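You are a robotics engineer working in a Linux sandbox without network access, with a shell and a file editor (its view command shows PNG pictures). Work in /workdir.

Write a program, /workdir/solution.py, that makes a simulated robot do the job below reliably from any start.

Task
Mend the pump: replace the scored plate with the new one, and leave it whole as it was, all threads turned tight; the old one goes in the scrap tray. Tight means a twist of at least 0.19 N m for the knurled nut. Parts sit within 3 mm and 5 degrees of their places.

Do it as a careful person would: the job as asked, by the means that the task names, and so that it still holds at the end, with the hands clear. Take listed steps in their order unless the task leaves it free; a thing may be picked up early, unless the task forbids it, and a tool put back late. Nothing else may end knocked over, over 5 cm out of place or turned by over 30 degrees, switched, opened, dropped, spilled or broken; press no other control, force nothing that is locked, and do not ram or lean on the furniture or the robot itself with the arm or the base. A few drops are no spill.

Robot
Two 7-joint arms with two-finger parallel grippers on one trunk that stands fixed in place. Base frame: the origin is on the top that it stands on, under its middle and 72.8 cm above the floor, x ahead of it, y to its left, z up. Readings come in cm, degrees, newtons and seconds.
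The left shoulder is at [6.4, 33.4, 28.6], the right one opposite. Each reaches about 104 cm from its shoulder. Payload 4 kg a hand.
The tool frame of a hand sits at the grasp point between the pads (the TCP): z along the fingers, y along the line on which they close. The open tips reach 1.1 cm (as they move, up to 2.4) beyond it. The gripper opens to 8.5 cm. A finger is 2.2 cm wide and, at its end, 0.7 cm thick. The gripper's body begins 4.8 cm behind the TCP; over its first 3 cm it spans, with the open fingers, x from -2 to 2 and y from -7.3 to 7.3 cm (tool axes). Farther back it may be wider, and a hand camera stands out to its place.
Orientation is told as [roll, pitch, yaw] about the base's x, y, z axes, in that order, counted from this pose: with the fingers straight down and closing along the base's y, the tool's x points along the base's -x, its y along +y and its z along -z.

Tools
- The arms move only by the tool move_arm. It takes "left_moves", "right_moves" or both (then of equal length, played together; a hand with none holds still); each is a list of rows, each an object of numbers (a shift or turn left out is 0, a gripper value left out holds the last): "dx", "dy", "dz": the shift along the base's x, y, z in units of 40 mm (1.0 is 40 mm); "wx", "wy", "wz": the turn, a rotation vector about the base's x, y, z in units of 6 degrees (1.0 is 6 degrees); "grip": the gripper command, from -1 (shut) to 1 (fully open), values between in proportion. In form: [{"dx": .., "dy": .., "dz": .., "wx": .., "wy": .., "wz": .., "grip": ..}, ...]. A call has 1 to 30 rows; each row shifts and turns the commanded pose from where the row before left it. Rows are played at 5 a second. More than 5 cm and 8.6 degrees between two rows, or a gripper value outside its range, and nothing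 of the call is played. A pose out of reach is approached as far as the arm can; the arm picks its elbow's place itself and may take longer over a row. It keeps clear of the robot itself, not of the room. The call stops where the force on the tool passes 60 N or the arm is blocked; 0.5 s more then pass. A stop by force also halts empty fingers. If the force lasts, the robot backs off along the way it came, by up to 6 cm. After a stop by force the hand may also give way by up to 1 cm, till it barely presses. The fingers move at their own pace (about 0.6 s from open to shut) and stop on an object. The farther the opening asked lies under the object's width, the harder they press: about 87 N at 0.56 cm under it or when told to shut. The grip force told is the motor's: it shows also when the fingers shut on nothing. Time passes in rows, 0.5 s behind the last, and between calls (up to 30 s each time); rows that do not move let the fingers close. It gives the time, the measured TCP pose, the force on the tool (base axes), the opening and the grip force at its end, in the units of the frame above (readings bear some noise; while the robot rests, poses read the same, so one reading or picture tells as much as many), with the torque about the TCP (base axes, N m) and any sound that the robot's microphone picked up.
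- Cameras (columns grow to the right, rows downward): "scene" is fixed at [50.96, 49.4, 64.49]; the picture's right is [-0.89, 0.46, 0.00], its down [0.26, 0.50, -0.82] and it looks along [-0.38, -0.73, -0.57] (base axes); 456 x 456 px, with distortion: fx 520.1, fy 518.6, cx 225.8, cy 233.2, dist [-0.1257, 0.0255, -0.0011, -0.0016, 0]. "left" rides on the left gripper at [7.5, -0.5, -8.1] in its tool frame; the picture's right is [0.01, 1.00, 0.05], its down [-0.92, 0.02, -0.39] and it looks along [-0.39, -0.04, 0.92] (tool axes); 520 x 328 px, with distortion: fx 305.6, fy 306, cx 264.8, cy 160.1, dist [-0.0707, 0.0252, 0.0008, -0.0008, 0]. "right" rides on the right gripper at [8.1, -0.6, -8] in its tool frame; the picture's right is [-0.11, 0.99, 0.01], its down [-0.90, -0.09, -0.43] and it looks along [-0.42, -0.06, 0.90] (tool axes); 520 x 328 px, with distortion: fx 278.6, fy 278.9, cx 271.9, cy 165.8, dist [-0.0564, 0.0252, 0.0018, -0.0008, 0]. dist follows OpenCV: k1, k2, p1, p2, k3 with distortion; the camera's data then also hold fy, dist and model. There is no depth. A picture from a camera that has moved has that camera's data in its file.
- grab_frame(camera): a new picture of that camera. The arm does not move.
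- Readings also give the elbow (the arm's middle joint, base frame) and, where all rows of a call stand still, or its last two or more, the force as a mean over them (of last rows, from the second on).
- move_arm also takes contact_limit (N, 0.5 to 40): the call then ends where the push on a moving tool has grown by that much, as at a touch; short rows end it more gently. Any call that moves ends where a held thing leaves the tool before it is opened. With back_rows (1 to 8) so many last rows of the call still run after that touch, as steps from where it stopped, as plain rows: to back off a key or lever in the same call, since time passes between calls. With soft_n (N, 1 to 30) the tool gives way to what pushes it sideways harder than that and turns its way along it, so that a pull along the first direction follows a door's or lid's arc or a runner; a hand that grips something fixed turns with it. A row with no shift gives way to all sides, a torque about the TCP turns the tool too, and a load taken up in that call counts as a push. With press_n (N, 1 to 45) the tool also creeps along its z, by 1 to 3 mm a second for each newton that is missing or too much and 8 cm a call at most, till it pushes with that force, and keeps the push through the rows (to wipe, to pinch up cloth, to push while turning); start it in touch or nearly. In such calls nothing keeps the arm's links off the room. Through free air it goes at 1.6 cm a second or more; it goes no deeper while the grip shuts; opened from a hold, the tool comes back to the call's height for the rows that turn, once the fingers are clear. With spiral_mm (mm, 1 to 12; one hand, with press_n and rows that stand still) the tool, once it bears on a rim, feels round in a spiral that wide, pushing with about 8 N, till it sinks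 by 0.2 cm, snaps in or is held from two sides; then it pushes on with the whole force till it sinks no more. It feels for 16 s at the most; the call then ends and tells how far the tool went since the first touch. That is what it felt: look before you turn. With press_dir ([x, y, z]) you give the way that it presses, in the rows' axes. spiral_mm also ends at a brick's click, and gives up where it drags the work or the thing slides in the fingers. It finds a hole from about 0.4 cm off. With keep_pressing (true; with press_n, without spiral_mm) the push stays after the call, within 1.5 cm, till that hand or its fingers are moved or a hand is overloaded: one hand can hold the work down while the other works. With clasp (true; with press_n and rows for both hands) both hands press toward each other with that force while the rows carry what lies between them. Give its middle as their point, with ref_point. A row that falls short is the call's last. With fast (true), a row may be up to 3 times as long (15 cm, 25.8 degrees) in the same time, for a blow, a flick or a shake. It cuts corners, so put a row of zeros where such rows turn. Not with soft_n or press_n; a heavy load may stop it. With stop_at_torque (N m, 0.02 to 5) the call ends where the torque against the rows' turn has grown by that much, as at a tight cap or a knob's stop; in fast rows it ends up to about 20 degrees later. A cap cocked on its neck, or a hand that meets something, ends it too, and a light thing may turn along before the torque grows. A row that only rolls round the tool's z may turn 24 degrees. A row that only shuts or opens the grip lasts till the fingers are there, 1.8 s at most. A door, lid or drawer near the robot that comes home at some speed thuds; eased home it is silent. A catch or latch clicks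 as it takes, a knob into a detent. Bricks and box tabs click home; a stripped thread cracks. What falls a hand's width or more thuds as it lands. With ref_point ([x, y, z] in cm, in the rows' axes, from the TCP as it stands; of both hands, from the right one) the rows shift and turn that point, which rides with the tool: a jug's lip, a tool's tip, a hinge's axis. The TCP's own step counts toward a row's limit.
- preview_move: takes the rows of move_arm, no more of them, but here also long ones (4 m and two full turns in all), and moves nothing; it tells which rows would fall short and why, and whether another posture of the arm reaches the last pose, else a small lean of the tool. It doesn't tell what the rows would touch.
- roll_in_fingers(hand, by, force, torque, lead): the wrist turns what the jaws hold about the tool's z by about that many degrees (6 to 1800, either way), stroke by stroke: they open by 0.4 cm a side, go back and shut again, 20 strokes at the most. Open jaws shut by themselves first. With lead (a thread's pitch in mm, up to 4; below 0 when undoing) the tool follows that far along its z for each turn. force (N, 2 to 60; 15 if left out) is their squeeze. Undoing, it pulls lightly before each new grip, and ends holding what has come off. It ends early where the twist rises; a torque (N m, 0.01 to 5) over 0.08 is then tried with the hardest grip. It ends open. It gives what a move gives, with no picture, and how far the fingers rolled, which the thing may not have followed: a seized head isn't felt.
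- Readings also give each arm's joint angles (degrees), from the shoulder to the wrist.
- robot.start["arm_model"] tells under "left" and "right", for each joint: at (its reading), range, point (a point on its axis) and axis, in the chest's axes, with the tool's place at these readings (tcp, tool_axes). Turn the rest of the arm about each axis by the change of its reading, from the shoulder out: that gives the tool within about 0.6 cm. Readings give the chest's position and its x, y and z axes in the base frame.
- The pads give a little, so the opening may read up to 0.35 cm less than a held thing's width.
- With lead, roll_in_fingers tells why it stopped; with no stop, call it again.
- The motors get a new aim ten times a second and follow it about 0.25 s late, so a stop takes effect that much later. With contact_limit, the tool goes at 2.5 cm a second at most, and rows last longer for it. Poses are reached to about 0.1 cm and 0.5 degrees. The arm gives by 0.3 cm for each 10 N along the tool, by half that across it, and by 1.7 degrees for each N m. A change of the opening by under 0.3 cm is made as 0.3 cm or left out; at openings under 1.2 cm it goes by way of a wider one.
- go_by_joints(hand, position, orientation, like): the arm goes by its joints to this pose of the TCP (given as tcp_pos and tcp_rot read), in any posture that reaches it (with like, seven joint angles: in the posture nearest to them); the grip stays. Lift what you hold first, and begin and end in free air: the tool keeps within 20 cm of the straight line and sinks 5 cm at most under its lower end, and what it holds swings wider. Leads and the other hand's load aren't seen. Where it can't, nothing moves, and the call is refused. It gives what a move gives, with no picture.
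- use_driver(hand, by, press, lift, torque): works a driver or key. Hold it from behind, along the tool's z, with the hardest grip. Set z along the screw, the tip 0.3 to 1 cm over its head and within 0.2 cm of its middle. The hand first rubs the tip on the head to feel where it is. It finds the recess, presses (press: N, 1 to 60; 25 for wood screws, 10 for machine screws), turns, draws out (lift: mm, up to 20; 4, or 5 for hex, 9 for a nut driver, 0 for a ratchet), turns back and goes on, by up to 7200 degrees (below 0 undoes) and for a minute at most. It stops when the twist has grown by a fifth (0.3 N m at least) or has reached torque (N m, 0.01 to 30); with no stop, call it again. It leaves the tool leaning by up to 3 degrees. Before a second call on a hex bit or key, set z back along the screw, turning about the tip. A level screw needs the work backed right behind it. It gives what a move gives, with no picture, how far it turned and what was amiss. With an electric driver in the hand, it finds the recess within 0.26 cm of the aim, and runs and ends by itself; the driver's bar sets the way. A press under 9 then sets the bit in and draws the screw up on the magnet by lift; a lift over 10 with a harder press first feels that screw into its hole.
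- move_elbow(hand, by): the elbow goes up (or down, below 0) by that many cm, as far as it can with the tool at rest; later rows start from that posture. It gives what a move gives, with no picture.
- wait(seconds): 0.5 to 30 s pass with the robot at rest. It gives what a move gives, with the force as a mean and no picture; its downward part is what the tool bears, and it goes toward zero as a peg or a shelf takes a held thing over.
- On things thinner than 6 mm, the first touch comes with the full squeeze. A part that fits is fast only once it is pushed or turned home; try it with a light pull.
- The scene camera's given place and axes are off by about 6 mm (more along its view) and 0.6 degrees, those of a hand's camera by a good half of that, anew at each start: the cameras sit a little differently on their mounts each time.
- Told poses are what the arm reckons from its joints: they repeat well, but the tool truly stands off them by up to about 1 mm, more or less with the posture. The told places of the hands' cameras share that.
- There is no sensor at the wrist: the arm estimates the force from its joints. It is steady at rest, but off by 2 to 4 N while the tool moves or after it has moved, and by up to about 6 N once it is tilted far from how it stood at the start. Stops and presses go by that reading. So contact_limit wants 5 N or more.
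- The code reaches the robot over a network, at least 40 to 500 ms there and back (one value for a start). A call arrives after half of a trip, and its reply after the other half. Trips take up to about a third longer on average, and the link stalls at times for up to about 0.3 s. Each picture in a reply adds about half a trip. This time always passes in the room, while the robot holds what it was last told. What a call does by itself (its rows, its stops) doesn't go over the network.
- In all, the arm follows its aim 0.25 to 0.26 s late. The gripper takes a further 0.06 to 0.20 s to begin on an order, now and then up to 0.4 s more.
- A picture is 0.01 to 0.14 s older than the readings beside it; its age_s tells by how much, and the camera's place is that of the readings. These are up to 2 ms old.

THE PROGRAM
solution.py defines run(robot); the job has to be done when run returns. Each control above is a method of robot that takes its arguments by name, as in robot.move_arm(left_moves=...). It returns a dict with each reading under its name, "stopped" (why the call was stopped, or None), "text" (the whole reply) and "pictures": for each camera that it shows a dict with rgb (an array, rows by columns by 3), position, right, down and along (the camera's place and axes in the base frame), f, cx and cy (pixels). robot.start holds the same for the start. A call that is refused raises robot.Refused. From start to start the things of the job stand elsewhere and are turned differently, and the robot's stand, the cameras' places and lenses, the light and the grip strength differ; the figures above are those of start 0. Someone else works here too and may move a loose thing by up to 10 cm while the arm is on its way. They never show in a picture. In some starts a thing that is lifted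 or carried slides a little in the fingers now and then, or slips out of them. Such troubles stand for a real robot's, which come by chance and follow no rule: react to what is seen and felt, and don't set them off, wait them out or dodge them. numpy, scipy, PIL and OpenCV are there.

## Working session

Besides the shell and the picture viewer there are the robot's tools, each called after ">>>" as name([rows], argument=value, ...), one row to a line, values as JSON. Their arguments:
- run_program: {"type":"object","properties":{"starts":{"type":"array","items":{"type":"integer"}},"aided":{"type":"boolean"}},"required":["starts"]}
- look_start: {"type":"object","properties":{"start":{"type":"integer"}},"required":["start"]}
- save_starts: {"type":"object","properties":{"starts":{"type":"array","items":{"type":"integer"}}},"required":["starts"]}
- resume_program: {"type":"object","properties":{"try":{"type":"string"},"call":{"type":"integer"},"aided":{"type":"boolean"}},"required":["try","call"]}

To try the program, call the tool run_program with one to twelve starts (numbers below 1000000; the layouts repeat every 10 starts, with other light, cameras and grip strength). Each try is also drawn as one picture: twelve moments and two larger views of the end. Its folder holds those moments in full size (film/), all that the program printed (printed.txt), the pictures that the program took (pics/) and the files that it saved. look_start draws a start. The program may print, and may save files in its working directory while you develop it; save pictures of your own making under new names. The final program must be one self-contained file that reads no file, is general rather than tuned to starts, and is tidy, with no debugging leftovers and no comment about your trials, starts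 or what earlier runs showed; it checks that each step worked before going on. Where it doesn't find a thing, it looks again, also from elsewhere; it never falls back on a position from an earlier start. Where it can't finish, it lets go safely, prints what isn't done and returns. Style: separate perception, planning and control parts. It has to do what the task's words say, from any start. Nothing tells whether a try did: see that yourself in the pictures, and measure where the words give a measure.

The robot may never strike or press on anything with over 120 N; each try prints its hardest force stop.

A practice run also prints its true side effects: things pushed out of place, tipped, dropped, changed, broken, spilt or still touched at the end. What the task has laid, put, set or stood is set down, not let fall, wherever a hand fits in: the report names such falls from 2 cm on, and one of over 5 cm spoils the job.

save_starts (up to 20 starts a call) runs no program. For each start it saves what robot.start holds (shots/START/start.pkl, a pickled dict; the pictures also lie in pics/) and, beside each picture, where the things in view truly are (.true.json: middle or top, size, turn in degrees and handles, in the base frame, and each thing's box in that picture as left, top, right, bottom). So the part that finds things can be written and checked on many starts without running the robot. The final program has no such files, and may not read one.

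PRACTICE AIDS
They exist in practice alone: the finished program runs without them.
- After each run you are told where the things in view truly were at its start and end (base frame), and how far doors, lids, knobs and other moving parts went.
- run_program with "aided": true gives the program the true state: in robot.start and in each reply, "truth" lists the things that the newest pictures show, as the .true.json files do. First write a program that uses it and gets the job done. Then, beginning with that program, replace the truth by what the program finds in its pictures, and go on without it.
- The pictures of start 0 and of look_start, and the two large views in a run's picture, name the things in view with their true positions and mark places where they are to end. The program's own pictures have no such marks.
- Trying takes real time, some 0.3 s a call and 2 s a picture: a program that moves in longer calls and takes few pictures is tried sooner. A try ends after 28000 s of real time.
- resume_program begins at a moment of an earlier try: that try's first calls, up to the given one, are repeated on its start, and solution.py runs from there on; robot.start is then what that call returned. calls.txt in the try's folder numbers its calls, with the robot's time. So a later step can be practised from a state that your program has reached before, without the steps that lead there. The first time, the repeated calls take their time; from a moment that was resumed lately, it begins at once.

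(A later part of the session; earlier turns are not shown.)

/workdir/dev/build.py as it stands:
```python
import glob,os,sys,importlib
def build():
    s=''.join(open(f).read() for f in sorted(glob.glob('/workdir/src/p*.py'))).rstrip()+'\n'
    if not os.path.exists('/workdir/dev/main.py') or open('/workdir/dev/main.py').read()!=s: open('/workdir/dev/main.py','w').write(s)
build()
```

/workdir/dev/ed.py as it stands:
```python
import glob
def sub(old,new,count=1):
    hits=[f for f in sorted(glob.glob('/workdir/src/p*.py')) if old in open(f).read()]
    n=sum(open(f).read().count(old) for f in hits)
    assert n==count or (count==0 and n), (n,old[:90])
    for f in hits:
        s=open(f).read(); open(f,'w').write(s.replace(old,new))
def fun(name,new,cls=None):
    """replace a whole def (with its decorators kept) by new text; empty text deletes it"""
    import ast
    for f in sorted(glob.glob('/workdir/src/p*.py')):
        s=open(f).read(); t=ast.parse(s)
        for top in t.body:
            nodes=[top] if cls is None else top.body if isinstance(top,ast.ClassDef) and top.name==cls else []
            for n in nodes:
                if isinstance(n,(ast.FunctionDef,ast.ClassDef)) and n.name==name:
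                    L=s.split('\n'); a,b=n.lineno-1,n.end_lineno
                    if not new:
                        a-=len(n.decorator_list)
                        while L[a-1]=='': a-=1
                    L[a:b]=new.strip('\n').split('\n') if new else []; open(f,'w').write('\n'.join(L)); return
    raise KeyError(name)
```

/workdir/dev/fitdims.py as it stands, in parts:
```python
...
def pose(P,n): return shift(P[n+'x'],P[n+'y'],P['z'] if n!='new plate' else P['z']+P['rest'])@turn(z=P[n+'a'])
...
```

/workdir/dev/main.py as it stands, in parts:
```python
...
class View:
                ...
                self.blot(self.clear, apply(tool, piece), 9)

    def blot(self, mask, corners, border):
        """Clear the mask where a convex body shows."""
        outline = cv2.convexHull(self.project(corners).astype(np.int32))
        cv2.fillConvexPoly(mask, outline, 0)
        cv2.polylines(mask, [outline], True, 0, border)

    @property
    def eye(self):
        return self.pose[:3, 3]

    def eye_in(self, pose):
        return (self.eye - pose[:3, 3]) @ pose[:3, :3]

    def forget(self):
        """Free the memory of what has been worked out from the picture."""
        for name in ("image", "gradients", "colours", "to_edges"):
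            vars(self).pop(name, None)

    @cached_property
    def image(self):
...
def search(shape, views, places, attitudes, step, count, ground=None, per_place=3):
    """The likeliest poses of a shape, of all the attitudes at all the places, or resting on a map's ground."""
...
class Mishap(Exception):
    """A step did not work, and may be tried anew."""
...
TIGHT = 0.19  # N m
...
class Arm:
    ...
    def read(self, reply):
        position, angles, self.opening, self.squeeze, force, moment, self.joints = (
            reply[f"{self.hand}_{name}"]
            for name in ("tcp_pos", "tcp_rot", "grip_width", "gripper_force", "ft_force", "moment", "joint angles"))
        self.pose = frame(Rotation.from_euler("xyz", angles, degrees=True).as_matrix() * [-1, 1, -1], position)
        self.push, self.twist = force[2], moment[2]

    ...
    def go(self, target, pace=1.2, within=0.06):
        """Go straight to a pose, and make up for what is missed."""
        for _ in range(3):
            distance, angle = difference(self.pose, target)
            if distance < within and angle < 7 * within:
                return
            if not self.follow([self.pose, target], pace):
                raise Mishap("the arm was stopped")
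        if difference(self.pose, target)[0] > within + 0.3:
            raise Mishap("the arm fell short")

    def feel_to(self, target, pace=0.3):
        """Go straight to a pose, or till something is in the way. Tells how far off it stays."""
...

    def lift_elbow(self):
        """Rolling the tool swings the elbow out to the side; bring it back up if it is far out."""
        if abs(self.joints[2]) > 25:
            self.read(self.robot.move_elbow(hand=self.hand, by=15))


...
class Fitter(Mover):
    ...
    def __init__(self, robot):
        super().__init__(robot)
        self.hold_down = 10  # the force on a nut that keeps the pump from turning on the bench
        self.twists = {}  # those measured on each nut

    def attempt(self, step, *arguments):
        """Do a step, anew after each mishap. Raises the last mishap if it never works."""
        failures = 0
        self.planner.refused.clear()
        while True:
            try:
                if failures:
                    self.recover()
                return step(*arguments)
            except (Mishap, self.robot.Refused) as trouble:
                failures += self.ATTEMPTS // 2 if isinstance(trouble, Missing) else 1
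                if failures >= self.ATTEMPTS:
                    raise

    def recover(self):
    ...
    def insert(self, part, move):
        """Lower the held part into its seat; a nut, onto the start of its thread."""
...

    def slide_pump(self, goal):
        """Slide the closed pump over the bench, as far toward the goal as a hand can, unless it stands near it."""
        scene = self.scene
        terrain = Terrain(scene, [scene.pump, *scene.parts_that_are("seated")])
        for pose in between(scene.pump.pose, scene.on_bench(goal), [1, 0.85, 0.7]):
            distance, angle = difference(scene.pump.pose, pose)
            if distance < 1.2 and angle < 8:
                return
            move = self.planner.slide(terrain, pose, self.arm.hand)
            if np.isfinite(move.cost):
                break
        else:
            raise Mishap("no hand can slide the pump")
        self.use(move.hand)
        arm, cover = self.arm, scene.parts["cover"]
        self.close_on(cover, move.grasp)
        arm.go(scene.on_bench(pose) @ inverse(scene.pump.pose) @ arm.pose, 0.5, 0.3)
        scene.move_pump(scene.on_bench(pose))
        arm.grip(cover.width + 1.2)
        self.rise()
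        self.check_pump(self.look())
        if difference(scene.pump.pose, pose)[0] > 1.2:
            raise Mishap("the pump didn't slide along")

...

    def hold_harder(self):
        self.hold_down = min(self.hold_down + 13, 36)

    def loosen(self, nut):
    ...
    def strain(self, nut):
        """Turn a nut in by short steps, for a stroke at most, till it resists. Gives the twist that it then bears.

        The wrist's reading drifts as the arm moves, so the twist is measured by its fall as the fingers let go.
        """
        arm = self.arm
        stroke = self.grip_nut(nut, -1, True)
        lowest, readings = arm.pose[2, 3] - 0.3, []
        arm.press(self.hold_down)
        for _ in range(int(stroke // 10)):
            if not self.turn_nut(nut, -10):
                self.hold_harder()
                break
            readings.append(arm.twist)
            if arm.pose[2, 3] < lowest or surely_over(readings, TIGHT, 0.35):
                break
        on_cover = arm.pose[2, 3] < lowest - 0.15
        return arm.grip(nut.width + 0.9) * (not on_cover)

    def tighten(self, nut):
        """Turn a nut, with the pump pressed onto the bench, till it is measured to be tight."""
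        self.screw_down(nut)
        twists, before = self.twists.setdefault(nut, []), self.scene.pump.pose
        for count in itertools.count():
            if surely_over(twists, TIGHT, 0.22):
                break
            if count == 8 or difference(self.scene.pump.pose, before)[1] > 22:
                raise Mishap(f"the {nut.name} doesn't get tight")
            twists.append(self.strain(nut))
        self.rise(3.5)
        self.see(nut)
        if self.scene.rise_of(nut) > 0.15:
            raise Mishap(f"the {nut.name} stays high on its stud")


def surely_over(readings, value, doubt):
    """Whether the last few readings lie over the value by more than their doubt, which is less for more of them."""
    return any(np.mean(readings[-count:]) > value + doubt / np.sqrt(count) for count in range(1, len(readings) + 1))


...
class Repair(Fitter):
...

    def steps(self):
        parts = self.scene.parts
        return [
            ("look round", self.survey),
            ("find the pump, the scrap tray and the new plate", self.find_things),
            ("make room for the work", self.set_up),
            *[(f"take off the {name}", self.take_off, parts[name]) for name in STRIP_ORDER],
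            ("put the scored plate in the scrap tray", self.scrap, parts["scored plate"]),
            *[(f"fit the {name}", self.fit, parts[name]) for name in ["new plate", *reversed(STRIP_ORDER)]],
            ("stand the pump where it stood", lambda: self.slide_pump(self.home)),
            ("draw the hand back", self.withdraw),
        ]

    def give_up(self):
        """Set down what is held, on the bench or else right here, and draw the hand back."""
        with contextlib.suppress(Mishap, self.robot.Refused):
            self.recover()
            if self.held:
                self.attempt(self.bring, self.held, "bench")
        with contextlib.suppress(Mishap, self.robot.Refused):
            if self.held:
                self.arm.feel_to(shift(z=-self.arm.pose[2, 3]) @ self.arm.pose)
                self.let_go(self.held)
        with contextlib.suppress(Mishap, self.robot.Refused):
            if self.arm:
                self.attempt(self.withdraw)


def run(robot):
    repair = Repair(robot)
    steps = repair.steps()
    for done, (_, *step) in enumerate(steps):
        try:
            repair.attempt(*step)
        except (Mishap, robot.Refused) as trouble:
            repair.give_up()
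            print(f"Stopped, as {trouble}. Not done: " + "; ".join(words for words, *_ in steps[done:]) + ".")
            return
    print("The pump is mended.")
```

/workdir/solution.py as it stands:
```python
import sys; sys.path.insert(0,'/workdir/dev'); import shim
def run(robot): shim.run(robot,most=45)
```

View /workdir/runs/026_start245/film.png

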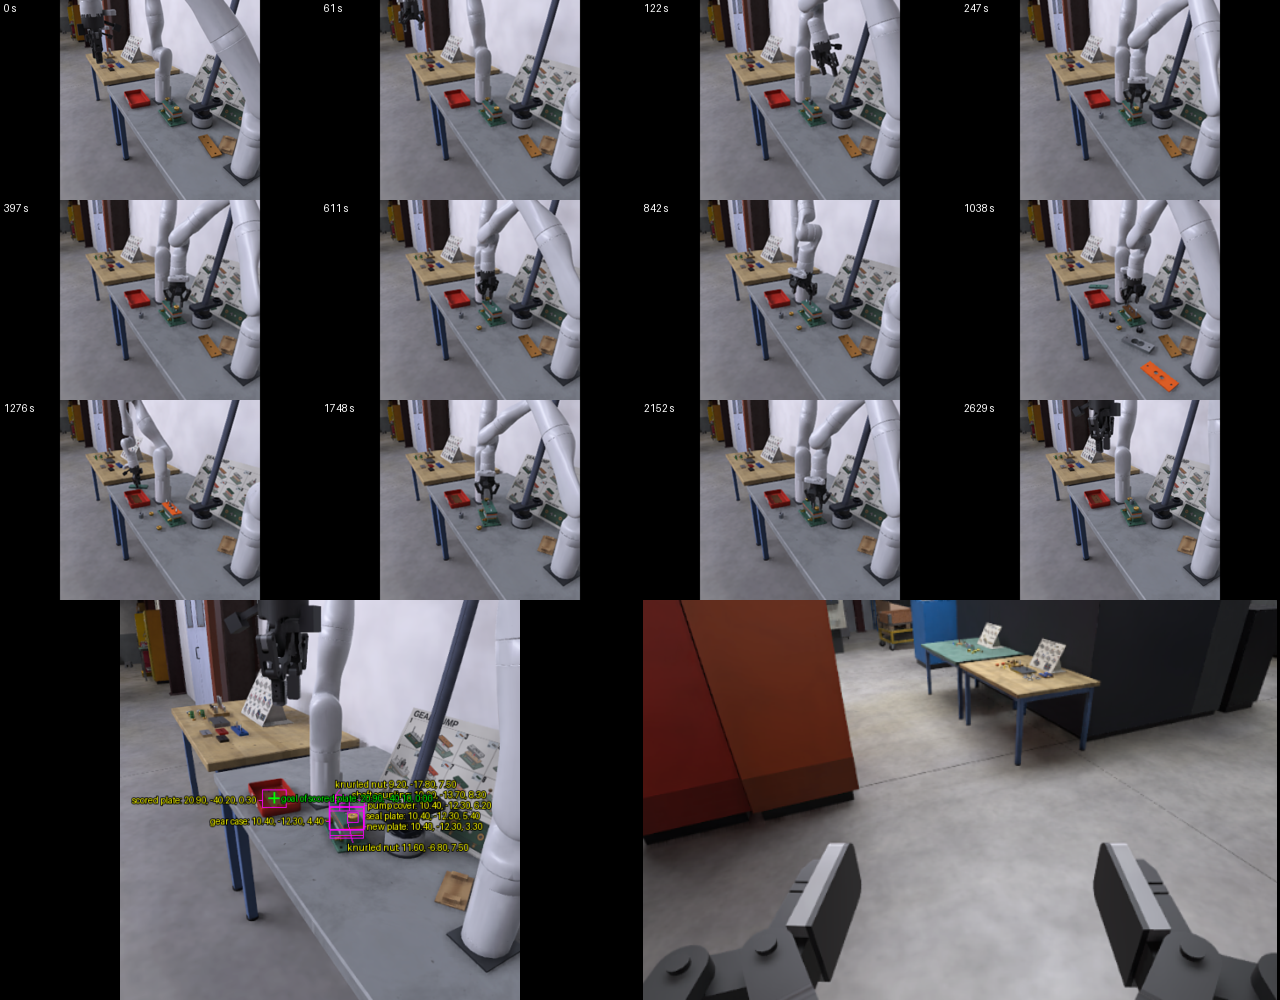

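```bash
cd /workdir && python - <<'E'
import sys; sys.path.insert(0,'dev')
from ed import *
# hold-down adapts both ways
sub("""    def hold_harder(self):
        self.hold_down = min(self.hold_down + 13, 36)
""","""    def hold_harder(self, by=13):
        self.hold_down = np.clip(self.hold_down + by, 10, 36)
""")
sub("""            readings.append(arm.twist)
            if arm.pose[2, 3] < lowest or surely_over(readings, TIGHT, 0.35):
                break
""","""            if arm.pose[2, 3] < lowest:  # the fingers slide down the nut
                self.hold_harder(-5)
                break
            readings.append(arm.twist)
            if surely_over(readings, TIGHT, 0.35):
                break
""")
# straight wrist
sub('''        """Rolling the tool swings the elbow out to the side; bring it back up if it is far out."""
        if abs(self.joints[2]) > 25:
''','''        """Rolling the tool swings the elbow out to the side, which straightens the wrist. Bring it back up if need be."""
        if abs(self.joints[2]) > (10 if self.wrist_is_straight else 25):
''')
sub("""    def lift_elbow(self):
""","""    @property
    def wrist_is_straight(self):
        return abs(self.joints[5]) < 14

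    def lift_elbow(self):
""")
sub("""                raise Mishap("the arm was stopped")
            arm.go(goal, within=within)
""","""                raise Mishap("the arm was stopped")
            if arm.wrist_is_straight:
                arm.lift_elbow()
            arm.go(goal, within=within)
""")
# exact return of the pump
sub("def slide_pump(self, goal):","def slide_pump(self, goal, slack=1.2):")
sub("if distance < 1.2 and angle < 8:","if distance < slack and angle < 7 * slack:")
sub("@ arm.pose, 0.5, 0.3)","@ arm.pose, 0.5, 0.08)")
sub("""("stand the pump where it stood", lambda: self.slide_pump(self.home)),""","""("stand the pump where it stood", self.put_back),""")
sub("""    def steps(self):
""","""    def put_back(self):
        for slack in (0.15, 0.17, 0.2):
            self.slide_pump(self.home, slack)

    def steps(self):
""")
E
python dev/build.py; grep -c "" dev/main.py; python - <<'E'
# how often is the wrist nearly straight while working low?
import glob,re,collections
for f in sorted(glob.glob('/workdir/runs/02[56]*/log.txt')):
    n=0; ex=[]
    for l in open(f):
        m=re.search(r'#(\d+) .*?\[\s*([-\d.]+)\s+([-\d.]+)\s+([-\d.]+)\s*\].* q \[(.*?)\]',l)
        if m:
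            q=[int(x) for x in m[5].split()]
            if abs(q[5])<14 and float(m[4])<16: n+=1; ex.append((int(m[1]),q[2],q[5]))
    if n: print(f.split('/')[-2],n,ex[::max(1,n//5)][:6])
E
```

```text
2593
025_start232 9 [(524, 35, -4), (526, 34, -6), (527, 34, -5), (528, 34, -6), (529, 34, -6), (530, 33, -6)]
025_start237 2 [(511, -15, 10), (513, -15, 10)]
026_start242 6 [(554, 39, 1), (556, 38, 1), (557, 23, 10), (563, 36, 2), (565, 25, 8), (566, 26, 6)]
```

```bash
cd /workdir && cat src/p0_base.py src/p1_shapes.py
```

```text
"""Mend the gear pump: strip it, scrap the scored plate, and rebuild it round the new one.

The file has five parts: the shapes of the things, perception, planning, control, and the job.
Lengths are in cm and angles in degrees. A pose is a 4 x 4 matrix, in the base frame unless said
otherwise. A grasp is the tool's pose in the frame of the thing that it holds.
"""
import contextlib
import copy
import itertools
from dataclasses import dataclass, replace
from functools import cached_property

import cv2
import numpy as np
from scipy import ndimage
from scipy.optimize import least_squares
from scipy.spatial.transform import Rotation


# ======================================================================================
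# Geometry
# ======================================================================================

UP = np.array([0.0, 0.0, 1.0])
SQUARE = np.array([[1.0, 1.0], [-1.0, 1.0], [-1.0, -1.0], [1.0, -1.0]])
FINGERS_DOWN = np.diag([1.0, -1.0, -1.0, 1.0])  # the tool upright, its camera toward +x


def shift(x=0.0, y=0.0, z=0.0):
    """A translation; arrays give a stack of them."""
    offset = np.stack(np.broadcast_arrays(x, y, z), -1)
    pose = np.tile(np.eye(4), offset.shape[:-1] + (1, 1))
    pose[..., :3, 3] = offset
    return pose


def turn(x=0.0, y=0.0, z=0.0):
    """The rotation with this rotation vector; arrays give a stack of them."""
    vector = np.stack(np.broadcast_arrays(x, y, z), -1)
    pose = np.tile(np.eye(4), vector.shape[:-1] + (1, 1))
    matrices = Rotation.from_rotvec(vector.reshape(-1, 3), degrees=True).as_matrix()
    pose[..., :3, :3] = matrices.reshape(vector.shape[:-1] + (3, 3))
    return pose


def frame(axes, origin):
    pose = shift(*origin)
    pose[:3, :3] = axes
    return pose


def inverse(pose):
    return np.linalg.inv(pose)


def apply(pose, points):
    """The points as the pose, or each of a stack of poses, places them."""
    return points @ np.swapaxes(pose[..., :3, :3], -1, -2) + pose[..., None, :3, 3]


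def nudged(pose, change):
    """The pose shifted and turned by six values in its own axes."""
    return pose @ shift(*change[:3]) @ turn(*change[3:6])


def rotation_between(start, end):
    return Rotation.from_matrix(end[:3, :3] @ start[:3, :3].T).as_rotvec(degrees=True)


def difference(start, end):
    """How far two poses lie apart, and by what angle."""
    return length(end[:3, 3] - start[:3, 3]), length(rotation_between(start, end))


def between(start, end, shares):
    """Poses on the straight way from one pose to another."""
    poses = turn(*np.outer(rotation_between(start, end), shares)) @ start
    poses[:, :3, 3] = start[:3, 3] + np.outer(shares, end[:3, 3] - start[:3, 3])
    return poses


def length(vectors):
    return np.linalg.norm(vectors, axis=-1)


def unit(vectors):
    return vectors / np.maximum(length(vectors), 1e-9)[..., None]


def direction(angles):
    return np.stack([np.cos(np.radians(angles)), np.sin(np.radians(angles))], -1)


def bearing(vectors):
    return np.degrees(np.arctan2(vectors[..., 1], vectors[..., 0]))


def wrapped(angles):
    return (angles + 180) % 360 - 180


def heading(pose):
    """The turn about the vertical that is left when the pose is set upright."""
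    return np.degrees(np.arctan2(pose[..., 1, 0] - pose[..., 0, 1], pose[..., 0, 0] + pose[..., 1, 1]))


def tilt(pose):
    return np.degrees(np.arccos(np.clip(pose[..., 2, 2], -1, 1)))


def at_height(points, z):
    return np.concatenate([points, np.broadcast_to(z, points.shape[:-1])[..., None]], -1)


def lattice(xs, ys):
    return np.stack(np.meshgrid(xs, ys, indexing="ij"), -1)


def disc_of_points(radius, step):
    """Lattice points within the radius, the nearest to the middle first."""
    ticks = np.arange(-(radius // step), radius // step + 1) * step
    points = lattice(ticks, ticks).reshape(-1, 2)
    points = points[length(points) <= radius + 1e-6]
    return points[np.argsort(length(points), kind="stable")]


# ======================================================================================
# Shapes
# ======================================================================================

@dataclass
class Prism:
    """An upright prism over a convex outline. Without a colour it is a hole."""
    outline: np.ndarray
    low: float
    high: float
    colour: str = None
    bevel: float = 0.0  # of its upper rim
    radius: float = 0.0  # if it is a cylinder

    @cached_property
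    def middle(self):
        return self.outline.mean(0)

    @cached_property
    def extent(self):
        return length(self.outline - self.middle).max()

    @cached_property
    def sides(self):
        return np.roll(self.outline, -1, 0) - self.outline

    @cached_property
    def outward(self):
        return unit(self.sides[:, ::-1] * [1, -1])

    @cached_property
    def corners(self):
        return np.vstack([at_height(self.outline, z) for z in (self.low, self.high)])

    def scaled(self, scale):
        return Prism(self.outline * scale, self.low * scale, self.high * scale,
                     self.colour, self.bevel * scale, self.radius * scale)

    def placed(self, pose):
        """The prism as an upright pose places it."""
        return replace(self, outline=apply(pose, at_height(self.outline, 0.0))[:, :2],
                       low=self.low + pose[2, 3], high=self.high + pose[2, 3])

    def contains(self, points, margin):
        x, y, z = points.T
        leeway = margin - np.clip(z - self.high + self.bevel, 0, self.bevel)
        inside = ((z > self.low - margin) & (z < self.high + margin)
                  & ((x - self.middle[0]) ** 2 + (y - self.middle[1]) ** 2 < (self.extent + leeway) ** 2))
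        if not self.radius:
            beyond = points[inside, :2] @ self.outward.T - (self.outward * self.outline).sum(1)
            inside[inside] = beyond.max(1) < leeway[inside]
        return inside

    def edges(self, spacing):
        """Points on its edges, and the way that the edge runs at each."""
        if self.radius:
            count = max(16, int(2 * np.pi * self.radius / spacing))
            outward = direction(np.arange(count) * 360 / count)
            rim, feet = self.middle + outward * self.radius, np.zeros((0, 2))
        else:
            counts = np.maximum(length(self.sides) / spacing, 2).astype(int)
            outward = np.repeat(self.outward, counts, 0)
            rim = np.vstack([corner + np.outer((np.arange(count) + 0.5) / count, side)
                             for corner, side, count in zip(self.outline, self.sides, counts)])
            feet = self.outline[(self.outward * np.roll(self.outward, 1, 0)).sum(1) < 0.7]
        rims = [at_height(rim, self.low), at_height(rim, self.high - self.bevel)]
        if self.bevel:
            rims.append(at_height(rim - self.bevel * outward, self.high))
        uprights = self.uprights(feet, spacing)
        along = [at_height(outward[:, ::-1] * [-1, 1], 0.0)] * len(rims) + [np.tile(UP, (len(uprights), 1))]
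        return np.vstack(rims + [uprights]), np.vstack(along)

    def uprights(self, feet, spacing):
        count = int((self.high - self.bevel - self.low) / spacing)
        levels = self.low + (np.arange(count) + 0.5) * spacing
        return at_height(np.repeat(feet, count, 0), np.tile(levels, len(feet)))

    def limbs(self, eye, spacing):
        """Points on the two lines that bound a cylinder as seen from the eye."""
        toward = eye[:2] - self.middle
        if not self.radius or not self.colour or length(toward) < 3 * self.radius:
            return np.zeros((0, 3))
        half = np.degrees(np.arccos(self.radius / length(toward)))
        feet = self.middle + direction(bearing(toward) + np.array([-half, half])) * self.radius
        return self.uprights(feet, spacing)


def cylinder(diameter, low, high, colour=None, x=0.0, y=0.0, bevel=0.0):
    return Prism(direction(np.arange(0, 360, 30)) * diameter / 2 + [x, y], low, high, colour, bevel, diameter / 2)


def block(long, wide, low, high, colour, bevel=0.0):
    return Prism(SQUARE * [long / 2, wide / 2], low, high, colour, bevel)


def spokes(count, flank, low, high, colour):
    """Teeth or jaws round the z axis. The flank lists (radius, half width), from the root outward."""
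    flank = np.array(flank)
    spoke = Prism(np.vstack([flank * [1, -1], flank[::-1]]), low, high, colour)
    return [spoke.placed(turn(z=360 * k / count)) for k in range(count)]


class Shape:
    """A rigid thing made of prisms, with its origin under its middle."""
    SIGHT_STEPS = np.r_[0.06, 0.12, 0.2, np.arange(0.3, 2, 0.2), np.arange(2, 14, 0.45)]

    def __init__(self, prisms):
        self.prisms = prisms
        self.solids = [prism for prism in prisms if prism.colour]
        self.colour = self.solids[0].colour
        self.corners = np.vstack([prism.corners for prism in self.solids])
        self.radius = length(self.corners[:, :2]).max()
        self.height = self.corners[:, 2].max()
        self.middle = UP * self.height / 2
        self.spacing = 0.35 if self.radius > 4 else 0.2
        self.sketches = {}

    def contains(self, points, skin=0.01):
        flat = points.reshape(-1, 3)
        near = (flat[:, 2] < self.height) & (flat[:, 2] > 0) & (length(flat[:, :2]) < self.radius)
        if near.any():
            close = flat[near]
            inside = np.any([prism.contains(close, -skin) for prism in self.solids], 0)
            for prism in self.prisms:
                if not prism.colour:
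                    inside[inside] = ~prism.contains(close[inside], skin)
            near[near] = inside
        return near.reshape(points.shape[:-1])

    def hides(self, points, eye):
        rays = points[:, None] + unit(eye - points)[:, None] * self.SIGHT_STEPS[:, None]
        return self.contains(rays).any(1)

    @cached_property
    def edges(self):
        """The prisms' edges, but for those that lie flush in a face or inside the shape."""
        points, along = map(np.vstack, zip(*[prism.edges(self.spacing) for prism in self.prisms]))
        across = np.cross(along, UP)
        filled = sum(self.contains(points + 0.02 * (side * across + up * UP), 0).astype(int)
                     for side, up in direction(np.arange(22.5, 360, 45)))
        crease = (filled % 4 > 0) | (along @ UP > 0.5)
        return points[crease], along[crease]

    def edges_from(self, eye, count=None):
        """The edges that an eye in the shape's frame sees, as pairs of close points; or a sample of them."""
        limbs = np.vstack([prism.limbs(eye, self.spacing) for prism in self.prisms])
        points = np.vstack([self.edges[0], limbs])
        along = np.vstack([self.edges[1], np.tile(UP, (len(limbs), 1))])
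        picked = np.linspace(0, len(points) - 1, count or len(points)).round().astype(int)
        picked = picked[~self.hides(points[picked], eye)]
        return np.stack([points, points + 0.02 * along], 1)[picked]

    @cached_property
    def patches(self):
        """Points on the faces that have the shape's main colour."""
        ring = at_height(direction(np.arange(0, 360, 90)) * self.spacing, 0.0)
        points = []
        for prism in self.solids:
            if prism.colour == self.colour:
                level = (prism.low + prism.high) / 2
                spots = at_height(disc_of_points(self.radius, self.radius / 4), level)
                spots = spots[prism.contains(spots, 0) & self.contains(spots[:, None] + ring).all(1), :2]
                points += [at_height(spots, prism.low), at_height(spots, prism.high)]
                if prism.radius:
                    points.append(at_height(prism.outline, level))
        return np.vstack(points)

    def patches_from(self, eye):
        return self.patches[~self.hides(self.patches, eye)]

    def sketch_from(self, eye):
        """A few edges and patches as seen from about this direction."""
        key = tuple(np.round(6 * unit(eye - self.middle)))
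        if key not in self.sketches:
            self.sketches[key] = self.edges_from(eye, 110 + 8 * len(self.prisms)), self.patches_from(eye)
        return self.sketches[key]

    @cached_property
    def hull(self):
        """A sparse set of points all round the shape, for clearance checks."""
        points = np.vstack([self.corners, self.edges[0]])
        return points[np.unique(np.round(points / min(1.5, self.radius / 2)), axis=0, return_index=True)[1]]

    @cached_property
    def core(self):
        """The hull drawn in a little, so that a pose that is slightly off doesn't reach into a wall."""
        return self.hull - 0.3 * unit(self.hull - self.middle)


# The pump's design, at its nominal size. Its x axis runs from the drive gear to the idler.
STUD_X, AXLE_X = 5.67, 1.42
STUD_TOP, SHAFT_TOP, CASE_TOP, COVER_TOP = 8.58, 9.5, 5.55, 7.27
THREAD_PITCH, THREAD_LENGTH = 0.125, 0.87

PUMP_BASE = [
    block(17.97, 9.46, 0.12, 0.9, "green", bevel=0.29),
    block(14.05, 4.41, 0.9, 3.365, "grey", bevel=0.21),
    *[cylinder(0.92, 0.9, 1.04, "black", x, y) for x, y in SQUARE * [7.74, 3.59]],
    *[cylinder(0.75, 3.365, top, "grey", side * x, bevel=0.11)
      for x, top in ((STUD_X, STUD_TOP), (AXLE_X, 5.32)) for side in (-1, 1)],
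]
GEAR = [
    cylinder(2.17, 0, 1.42, "black"),
    cylinder(1.51, 1.42, 3.085, "grey", bevel=0.13),
    *spokes(10, [(1.03, 0.166), (1.43, 0.204), (1.665, 0.03)], 0, 1.42, "black"),
]
SHAFT = [cylinder(1.11, 3.085, 5.44, "grey", bevel=0.13)]
NUT = [cylinder(2.61, 0.54, 1.48, "brass", bevel=0.09), cylinder(1.4, 0, 0.54, "brass"), cylinder(0.88, 0, 1.48)]
COUPLING = [
    cylinder(2.44, 0.04, 2.42, "grey", bevel=0.09),
    cylinder(1.22, 0.04, 2.42),
    *spokes(3, [(0.715, 0.26), (1.12, 0.26)], 2.42, 3.04, "grey"),
]


@dataclass
class Design:
    """What a part is like, where it sits in the pump, and where the fingers take it."""
    prisms: list
    seat: np.ndarray  # its pose in the pump
    entry: float  # the level in the pump where it meets what it slides onto
    period: float  # the turn after which it looks the same
    width: float  # between the fingers
    grip_level: float = 0.08  # how far down the fingers go
    grip_top: float = 0.0  # where the cylinder ends that they hold
    pinch: float = 0.3  # how far behind the fingertips its axis crosses the pads
    tipped: tuple = ()  # the tilts that it can rest at on its side


def plate_design(wide, thick, bore, colour, level, entry):
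    holes = [cylinder(diameter, 0, thick, x=side * x)
             for diameter, x in ((0.77, STUD_X), (bore, AXLE_X)) for side in (-1, 1)]
    return Design([block(14.0, wide, 0, thick, colour), *holes], shift(z=level), entry, 180, wide)


DESIGNS = {  # from the bottom of the stack to its top
    "scored plate": plate_design(4.65, 0.61, 0.77, "brown", 3.39, STUD_TOP),
    "new plate": plate_design(4.65, 0.61, 0.77, "brass", 3.39, STUD_TOP),
    "gear case": plate_design(4.94, 1.48, 3.42, "grey", 4.05, STUD_TOP),
    "drive gear": Design(GEAR + SHAFT, shift(-AXLE_X, 0, 4.06), CASE_TOP, 36, 1.51, 1.65, 3.0, 0.7, (90, 105)),
    "idler gear": Design(GEAR, shift(AXLE_X, 0, 4.06) @ turn(z=18), CASE_TOP, 36, 1.51, 1.65, 3.0, 0.7, (90, 118)),
    "seal plate": plate_design(5.22, 0.51, 1.55, "orange", 5.57, SHAFT_TOP),
    "cover": plate_design(5.5, 1.095, 1.55, "green", 6.14, SHAFT_TOP),
    "first nut": Design(NUT, shift(STUD_X, 0, COVER_TOP), STUD_TOP, 15, 2.61, 0.5, 1.48, 0.5, (90, 50)),
    "second nut": Design(NUT, shift(-STUD_X, 0, COVER_TOP), STUD_TOP, 15, 2.61, 0.5, 1.48, 0.5, (90, 50)),
    "coupling": Design(COUPLING, shift(-AXLE_X, 0, COVER_TOP), SHAFT_TOP, 120, 2.44, 0.5, 2.42, 0.8, (90,)),
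}


TRAY_HEIGHT, TRAY_WALL = 3.4, 0.3
STAND_WIDTH, STAND_DEPTH, STAND_HEIGHT, STAND_SLOPE = 44.0, 24.0, 30.0, 1.8  # of the leaflet's stand
REST_HEIGHT = 2.0  # of the new plate's rest


def tray_shape(long, wide):
    """An open box. Its walls are prisms of their own, so that a map of heights shows its inside."""
    walls = [block(span, TRAY_WALL, 0, TRAY_HEIGHT, "red").placed(turn(z=90 * k) @ shift(y=(other - TRAY_WALL) / 2))
             for k, (span, other) in enumerate([(long, wide), (wide, long)] * 2)]
    return Shape([block(long, wide, 0, TRAY_WALL, "red"), *walls])


# The robot. Its arms stand on two columns, and a pole between them leans back.
COLUMNS = {"left": np.array([6.0, 33.0]), "right": np.array([6.0, -33.0])}
SHOULDER_LEVEL, UPPER_ARM, FOREARM, WRIST_TO_TCP = 28.6, 42.08, 31.43, 30.95
FULLY_OPEN, NEARLY_SHUT = 8.5, 0.8
NO_LOAD = np.zeros((0, 3))
TRUNK = [
    *[cylinder(9.8, 0, 150, "grey", *column) for column in COLUMNS.values()],
    *[block(10.8, 10.8, 0, 0.6, "black").placed(shift(*column)) for column in COLUMNS.values()],
    cylinder(11.4, 0, 5, "black"),
    block(20, 5.6, 0, 10, "black").placed(shift(-2.5)),
    *[cylinder(5.6, 0, 150, "black", x) for x in range(-15, 1, 3)],
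]


def fingertip(opening):
    """How far the fingertips reach beyond the TCP at this opening."""
    return 1.1 + 0.922 * (np.sqrt(5.71 ** 2 - (opening / 2 - 0.49) ** 2) - 4.3)


def finger_pieces(opening):
    """The fingers and their links as convex bodies in the tool's frame, each with eight corners."""
    inner, tip = opening / 2, fingertip(opening)
    sections = [np.array([(x, y, z) for x in (-half, half) for y in span]) for half, span, z in (
        (1.1, (inner, inner + 0.7), tip),
        (1.1, (inner, inner + 1.1), tip - 1.9),
        (1.1, (inner, inner + 2.0), tip - 3.8),
        (1.5, (inner, inner + 3.1), tip - 5.0),
        (2.0, (0.0, 6.4 + 0.1 * opening), -5.5))]
    return [np.vstack(pair) * [1, side, 1] for pair in zip(sections, sections[1:]) for side in (1, -1)]
```

```bash
cd /workdir && cat src/p2_see.py; cat dev/build.py
```

```text
# ======================================================================================
# Perception
# ======================================================================================

# Ranges of hue, saturation and brightness, with the bench's grey as white.
COLOURS = {
    "green": ((120, 190), (0.17, 1.0), (0.2, 9)),
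    "red": ((-35, 15), (0.45, 1.0), (0.2, 9)),
    "orange": ((10, 34), (0.5, 1.0), (0.7, 9)),
    "brass": ((20, 62), (0.25, 1.0), (0.5, 9)),
    "brown": ((8, 45), (0.25, 1.0), (0.1, 1.5)),
    "black": ((-60, 300), (0.0, 1.0), (0.0, 0.6)),
    "grey": ((-60, 300), (0.0, 0.22), (0.35, 9)),
    "glare": ((-60, 300), (0.0, 0.25), (1.35, 9)),
}
SLANTS = 8  # classes of edge direction


def distance_to(mask):
    return cv2.distanceTransform((~mask).astype(np.uint8), cv2.DIST_L2, 5).clip(0, 1000)


def large_patches(mask, least):
    labels = ndimage.label(mask, np.ones((3, 3)))[0]
    return mask & (np.bincount(labels.ravel()) >= least)[labels]


def longest_run(mask):
    runs = ndimage.label(mask)[0]
    return runs == 1 + np.bincount(runs, minlength=2)[1:].argmax()


def slant_class(angles):
    return np.round(angles * SLANTS / 180).astype(int) % SLANTS


class View:
    """One picture with its camera. A hand's view also knows what its fingers cover."""

    def __init__(self, picture, white=None, correction=np.eye(4), tool=None, opening=0.0):
        self.picture, self.white = picture, white
        axes = np.column_stack([picture[key] for key in ("right", "down", "along")])
        self.told_pose = frame(axes, picture["position"])
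        self.pose = self.told_pose @ correction
        self.clear = np.zeros(picture["rgb"].shape[:2], np.uint8)
        self.clear[3:-3, 3:-3] = 1
        if tool is not None:
            for piece in finger_pieces(opening):
                self.blot(self.clear, apply(tool, piece), 9)

    def blot(self, mask, corners, border):
        """Clear the mask where a convex body shows."""
        outline = cv2.convexHull(self.project(corners).astype(np.int32))
        cv2.fillConvexPoly(mask, outline, 0)
        cv2.polylines(mask, [outline], True, 0, border)

    @property
    def eye(self):
        return self.pose[:3, 3]

    def eye_in(self, pose):
        return (self.eye - pose[:3, 3]) @ pose[:3, :3]

    def forget(self):
        """Free the memory of what has been worked out from the picture."""
        for name in ("image", "gradients", "colours", "to_edges"):
            vars(self).pop(name, None)

    @cached_property
    def image(self):
        return ((self.picture["rgb"] + 1.0) / self.white).astype(np.float32)

    @cached_property
    def gradients(self):
        """The three channels' gradients along the columns, and along the rows."""
        fine, coarse = (cv2.GaussianBlur(self.image, (0, 0), blur) for blur in (0.6, 6))
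        return [cv2.Sobel(fine, -1, dx, 1 - dx) / (8 * coarse + 2) for dx in (1, 0)]

    @cached_property
    def grain(self):
        """The gradient below which nothing counts as an edge."""
        return max(0.012, 3.0 * np.median(length(self.gradients[0][::3, ::3])))

    @cached_property
    def colours(self):
        hue, saturation, value = cv2.split(cv2.cvtColor(cv2.blur(self.image, (3, 3)), cv2.COLOR_RGB2HSV))
        channels = (hue + 60) % 360 - 60, saturation, value
        masks = {name: np.all([(low <= c) & (c <= high) for c, (low, high) in zip(channels, ranges)], 0)
                 for name, ranges in COLOURS.items()}
        return {**masks, "brass": masks["brass"] + 0.4 * masks["glare"]}

    @cached_property
    def to_edges(self):
        """For each class of slant, every pixel's distance to the nearest edge of that class."""
        gx, gy = self.gradients
        edges = cv2.Canny(*[(100 * g / self.grain).astype(np.int16) for g in (gx, gy)], 55, 110, L2gradient=True)
        slants = slant_class(np.degrees(np.arctan2(2 * (gx * gy).sum(2), (gx * gx - gy * gy).sum(2))) / 2)
        return np.array([distance_to((edges > 0) & (slants == k) & (self.clear > 0)) for k in range(SLANTS)])

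    @cached_property
    def plain(self):
        """Where the picture is as grey and smooth as the bare bench, specks aside."""
        fine, coarse = (cv2.GaussianBlur(np.log(self.image + 0.1), (0, 0), blur) for blur in (1.3, 4.2))
        roughness = np.hypot(*(length(cv2.Sobel(fine - coarse, -1, dx, 1 - dx)) / 8 for dx in (1, 0)))
        rough = large_patches(roughness > max(0.006, 3.8 * np.percentile(roughness, 30)), 150)
        return self.colours["grey"] & ~rough

    def project(self, points, pose=None):
        pose = self.pose if pose is None else pose
        seen = (points - pose[:3, 3]) @ pose[:3, :3]
        depth = np.maximum(seen[..., 2], 1e-3)
        x, y = np.clip(seen[..., 0] / depth, -2, 2), np.clip(seen[..., 1] / depth, -2, 2)
        k1, k2, p1, p2, k3 = self.picture.get("dist", np.zeros(5))
        r2 = np.minimum(x * x + y * y, 2.5)
        radial = 1 + r2 * (k1 + r2 * (k2 + r2 * k3))
        x, y = (x * radial + 2 * p1 * x * y + p2 * (r2 + 2 * x * x),
                y * radial + 2 * p2 * x * y + p1 * (r2 + 2 * y * y))
        return np.stack([x * self.picture["f"] + self.picture["cx"],
                         y * self.picture.get("fy", self.picture["f"]) + self.picture["cy"]], -1)

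    def cells(self, points):
        """The rows and columns where points show; outside the picture, its border, which isn't clear."""
        pixels = np.clip(self.project(points) + 0.5, 0, np.array(self.clear.shape[::-1]) - 1).astype(int)
        return pixels[..., 1], pixels[..., 0]

    def sees(self, points, things=()):
        """Which points are in the picture, and behind neither the fingers nor one of the things."""
        shown = self.clear[self.cells(points)] > 0
        for thing in things:
            shown[shown] = ~thing.shape.hides(apply(inverse(thing.pose), points[shown]), self.eye_in(thing.pose))
        return shown

    def sight_past(self, things):
        """The mask of the pixels that neither the fingers nor the things cover."""
        sight = self.clear.copy()
        for thing in things:
            if self.sees(apply(thing.pose, thing.shape.hull)).any():
                for prism in thing.shape.solids:
                    self.blot(sight, apply(thing.pose, prism.corners), 15)
        return sight

    def without(self, things):
        """The view blind to the edges of known things, which might pass for those of another."""
        view = copy.copy(self)
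        view.forget()
        view.clear = self.clear.copy()
        for thing in things:
            edges = self.edges_of(thing.shape, thing.pose, [other for other in things if other is not thing])
            stretch = (edges[:, 1] - edges[:, 0])[:, None] * thing.shape.spacing * [[-25], [25]]
            ends = self.project(apply(thing.pose, edges[:, :1] + stretch))
            cv2.polylines(view.clear, list(ends.round().astype(np.int32)), False, 0, 3)
        return view

    def edges_of(self, shape, pose, around=()):
        """The shape's edges that show here, as pairs of close points in the shape's frame."""
        edges = shape.edges_from(self.eye_in(pose))
        return edges[self.sees(apply(pose, edges[:, 0]), around)]

    def edge_offsets(self, pixel_pairs, reach):
        """How far beside each expected edge the likeliest edge of the picture lies; NaN where there is none."""
        if not len(pixel_pairs):
            return np.zeros(0)
        pixels, normals = pixel_pairs[:, 0], normals_of(pixel_pairs)
        steps = np.arange(-reach - 0.5, reach + 0.6, 0.5)
        at = (pixels[:, None] + normals[:, None] * steps[:, None]).astype(np.float32)
        gx, gy = (cv2.remap(gradient, at, None, cv2.INTER_CUBIC) for gradient in self.gradients)
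        nx, ny = normals.T[:, :, None, None]
        across, along = length(gx * nx + gy * ny), length(gy * nx - gx * ny)
        before, here, after = across[:, :-2], across[:, 1:-1], across[:, 2:]
        peak = (here >= before) & (here > after) & (here > self.grain) & (here > 1.7 * along[:, 1:-1])
        merit = peak * np.sqrt(np.minimum(here, 8 * self.grain)) * np.exp(-(steps[1:-1] / reach) ** 2)
        best = np.arange(len(pixels)), merit.argmax(1)
        bend = np.maximum(2 * here[best] - before[best] - after[best], 1e-9)
        return np.where(peak[best], steps[1:-1][best[1]] + 0.25 * (after[best] - before[best]) / bend, np.nan)

    def colour_share(self, shape, pose, around=()):
        """How much of the shape shows its colour here, and at how many points that was tried."""
        points = apply(pose, shape.patches_from(self.eye_in(pose)))
        matches = self.colours[shape.colour][self.cells(points[self.sees(points, around)])]
        return matches.sum(), len(matches)


def white_of(views):
    """The colour that one camera gives to the grey of the bench, which the robot stands on."""
    ahead = at_height(lattice(np.arange(8.0, 25, 2), np.arange(-45.0, 46, 2)), 0.0).reshape(-1, 3)
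    pixels = np.vstack([view.picture["rgb"][view.cells(ahead[view.sees(ahead)])] for view in views]
                       + [views[0].picture["rgb"][30::60, 30::60].reshape(-1, 3)]) + 1.0
    pixels = pixels[pixels.min(1) > 0.6 * pixels.max(1)]
    return np.median(pixels / pixels.mean(1, keepdims=True), 0) * np.median(pixels.mean(1))


def normals_of(pixel_pairs):
    return unit(pixel_pairs[:, 1] - pixel_pairs[:, 0])[:, ::-1] * [1, -1]


@dataclass
class Match:
    """A pose for a shape, and the share of its edges and colour that the pictures bear out."""
    pose: np.ndarray
    support: float


def best_of(matches):
    return max(matches, key=lambda match: match.support, default=Match(np.eye(4), 0.0))


def edge_support(hits, normals):
    """The share of edges that were found. Edges that run only one way don't make a good match."""
    weights = (normals @ direction(np.arange(0, 180, 15)).T) ** 2
    return np.sqrt(hits.sum() / (len(hits) + 12) * (hits @ weights / (weights.sum(0) + 4)).min())


def fit(shape, pose, views, spread, around=(), reach=5, pivot=None):
    """Lay the shape's edges on the pictures' edges, from as far as the reach, in pixels.

    The spread tells how far the pose may be off along and about the pivot's axes.
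    """
    pivot = pose @ shift(*shape.middle) if pivot is None else pivot
    offset = inverse(pivot) @ pose
    basis = np.diag(np.array(spread, float))[np.array(spread) > 0]
    state = np.zeros(len(basis))

    def posed(values):
        return nudged(pivot, values @ basis) @ offset

    for reaches in ((reach, 0.7 * reach, 3), (2, 1.5)):
        edges = [view.edges_of(shape, posed(state), around) for view in views]
        for span in reaches:
            trials = [posed(values) for values in (state, *(state + 0.01 * np.eye(len(basis))))]
            pixels = [view.project(apply(np.array(trials)[:, None], e)) for view, e in zip(views, edges)]
            gaps = np.concatenate([view.edge_offsets(p[0], span) for view, p in zip(views, pixels)])
            pixels = np.concatenate(pixels, 1)
            slopes = 100 * np.einsum("knd,nd->nk", pixels[1:, :, 0] - pixels[0, :, 0], normals_of(pixels[0]))
            found, gaps = np.isfinite(gaps), np.nan_to_num(gaps)
            step = np.zeros(len(basis))
            for width in (1.0, 0.6, 0.4, 0.4):
                weighted = slopes.T * found / (1 + ((gaps - slopes @ step) / (width * span)) ** 2) ** 2
                step = np.linalg.solve(weighted @ slopes + span ** 2 * np.eye(len(basis)),
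                                       weighted @ gaps - span ** 2 * state)
            state = state + step
    borne_out = edge_support(found * np.exp(-((gaps - slopes @ step) / 1.2) ** 2), normals_of(pixels[0]))
    coloured, tried = np.sum([view.colour_share(shape, posed(state), around) for view in views], 0)
    return Match(posed(state), borne_out * min(1.0, 0.4 + 1.2 * (coloured + 0.5) / (tried + 1)))


def likeness(shape, view, poses, typical, blur):
    """How well each of many poses, all much like the typical one, lays the shape on like edges and on its colour."""
    edges, patches = shape.sketch_from(view.eye_in(typical))
    slants = slant_class(bearing(normals_of(view.project(apply(typical, edges)))))
    cells = view.cells(apply(poses, edges[:, 0]))
    blur = max(1.5, blur * view.picture["f"] / length(typical[:3, 3] - view.eye))
    alike, across = (np.exp(-(view.to_edges[((slants + k) % SLANTS, *cells)] / blur) ** 2) for k in (0, SLANTS // 2))
    coloured = view.colours[shape.colour][view.cells(apply(poses, patches))]
    return np.where(view.clear[cells], alike - 0.5 * across, 0.1).mean(1) * (0.3 + coloured.sum(1) / (len(patches) + 1))


def improved(match, shape, views, spread, around=()):
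    """Get a match out of a near miss: narrow a cloud of poses down to the likeliest, and fit anew from there."""
    chance = np.random.default_rng(0)
    pivot = match.pose @ shift(*shape.middle)
    spread = np.array(spread, float)
    rivals = [match]
    for _ in range(3):
        middle, deviations = 0.7 * spread * chance.standard_normal(6), np.diag(spread)
        for blur in np.geomspace(0.6, 0.1, 12):
            changes = np.vstack([middle, middle + chance.standard_normal((150, len(deviations))) @ deviations])
            poses = nudged(pivot, changes.T) @ shift(*-shape.middle)
            best = np.argsort(-sum(likeness(shape, view, poses, poses[0], blur) for view in views))[:16]
            deviations = np.vstack([(changes[best] - middle) / 4, 0.2 * blur * np.diag(spread)])
            middle = changes[best].mean(0)
        rivals.append(fit(shape, poses[best[0]], views, spread, around))
    best = best_of(rivals)
    return improved(best, shape, views, spread, around) if best.support > match.support + 0.03 else best


def may_be_at(shape, view, places, step):
    """At which places the view shows edges and the shape's colour close by."""
    gaps = np.maximum(distance_to(view.colours[shape.colour] > 0), view.to_edges.min(0))
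    gaps = np.pad(gaps[1:-1, 1:-1], 1, constant_values=np.inf)
    near = (0.5 * shape.radius + step) * view.picture["f"] / length(places - view.eye)
    return gaps[view.cells(places + UP * min(shape.height, shape.radius) / 2)] < near


def search(shape, views, places, attitudes, step, count, ground=None, per_place=3):
    """The likeliest poses of a shape, of all the attitudes at all the places, or resting on a map's ground."""
    places = places[sum(may_be_at(shape, view, places, step) for view in views) >= len(views) / 2]
    tiles = np.floor((places - places[:1]) / [8, 8, 3] + 0.5)
    found = []
    for tile in np.unique(tiles, axis=0):
        group = places[(tiles == tile).all(1)]
        for attitude in attitudes:
            poses = shift(*group.T) @ attitude
            if ground is not None:
                poses[:, 2, 3] -= headroom(ground, poses, shape.core)
            scores = sum(likeness(shape, view, poses, poses.mean(0), 0.8 * step) for view in views)
            found.append((scores.max(), poses[scores.argmax()] @ shift(*shape.middle)))
    kept = []
    for _, pose in sorted(found, key=lambda item: -item[0])[:400]:
        angles = [angle for gap, angle in (difference(pose, other) for other in kept) if gap < 2]
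        if len(kept) < count and len(angles) < per_place and min(angles, default=180) > 35:
            kept.append(pose)
    return [pose @ shift(*-shape.middle) for pose in kept]


import glob,os,sys,importlib
def build():
    s=''.join(open(f).read() for f in sorted(glob.glob('/workdir/src/p*.py'))).rstrip()+'\n'
    if not os.path.exists('/workdir/dev/main.py') or open('/workdir/dev/main.py').read()!=s: open('/workdir/dev/main.py','w').write(s)
build()
```

```bash
cd /workdir && python - <<'E'
import sys; sys.path.insert(0,'dev')
from ed import *
sub("""        self.twists = {}  # those measured on each nut
""","""        self.twists = {}  # those measured on each nut
        self.troubles = (Mishap, robot.Refused, ValueError, IndexError)  # the last two, where a search has nothing to go by
""")
sub("""            except (Mishap, self.robot.Refused) as trouble:
                failures += self.ATTEMPTS // 2 if isinstance(trouble, Missing) else 1
                if failures >= self.ATTEMPTS:
                    raise
""","""            except self.troubles as trouble:
                failures += self.ATTEMPTS // 2 if isinstance(trouble, Missing) else 1
                if failures >= self.ATTEMPTS:
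                    raise
                print(f"Trying anew, as {trouble}.")
""")
sub("contextlib.suppress(Mishap, self.robot.Refused)","contextlib.suppress(*self.troubles)",3)
sub("except (Mishap, robot.Refused) as trouble:","except repair.troubles as trouble:")
sub("""            raise Mishap(f"the {nut.name} stays high on its stud")
""","""            raise Mishap(f"the {nut.name} stays high on its stud")
        print(f"The {nut.name} is tight: it bore {twists[-1]:.2f} N m.")
""")
E
python dev/build.py; cp solution.py dev/solution_shim.py; cp dev/main.py solution.py; python -c "import solution"; awk 'length>125' solution.py | wc -l;  awk 'length>120' solution.py | wc -l; rm -rf /tmp/src_027; cp -r src /tmp/src_027; python - <<'E'
# names that are defined but never used
import ast,re,collections
s=open('/workdir/solution.py').read(); t=ast.parse(s); words=collections.Counter(re.findall(r'\w+',s))
for n in ast.walk(t):
    if isinstance(n,(ast.FunctionDef,ast.ClassDef)) and words[n.name]<2: print('def',n.name)
    if isinstance(n,ast.Name) and isinstance(n.ctx,ast.Store) and words[n.id]<2: print('name',n.id)
    if isinstance(n,ast.Attribute) and isinstance(n.ctx,ast.Store) and words[n.attr]<2: print('attr',n.attr)
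E
```

```text
1
15
```

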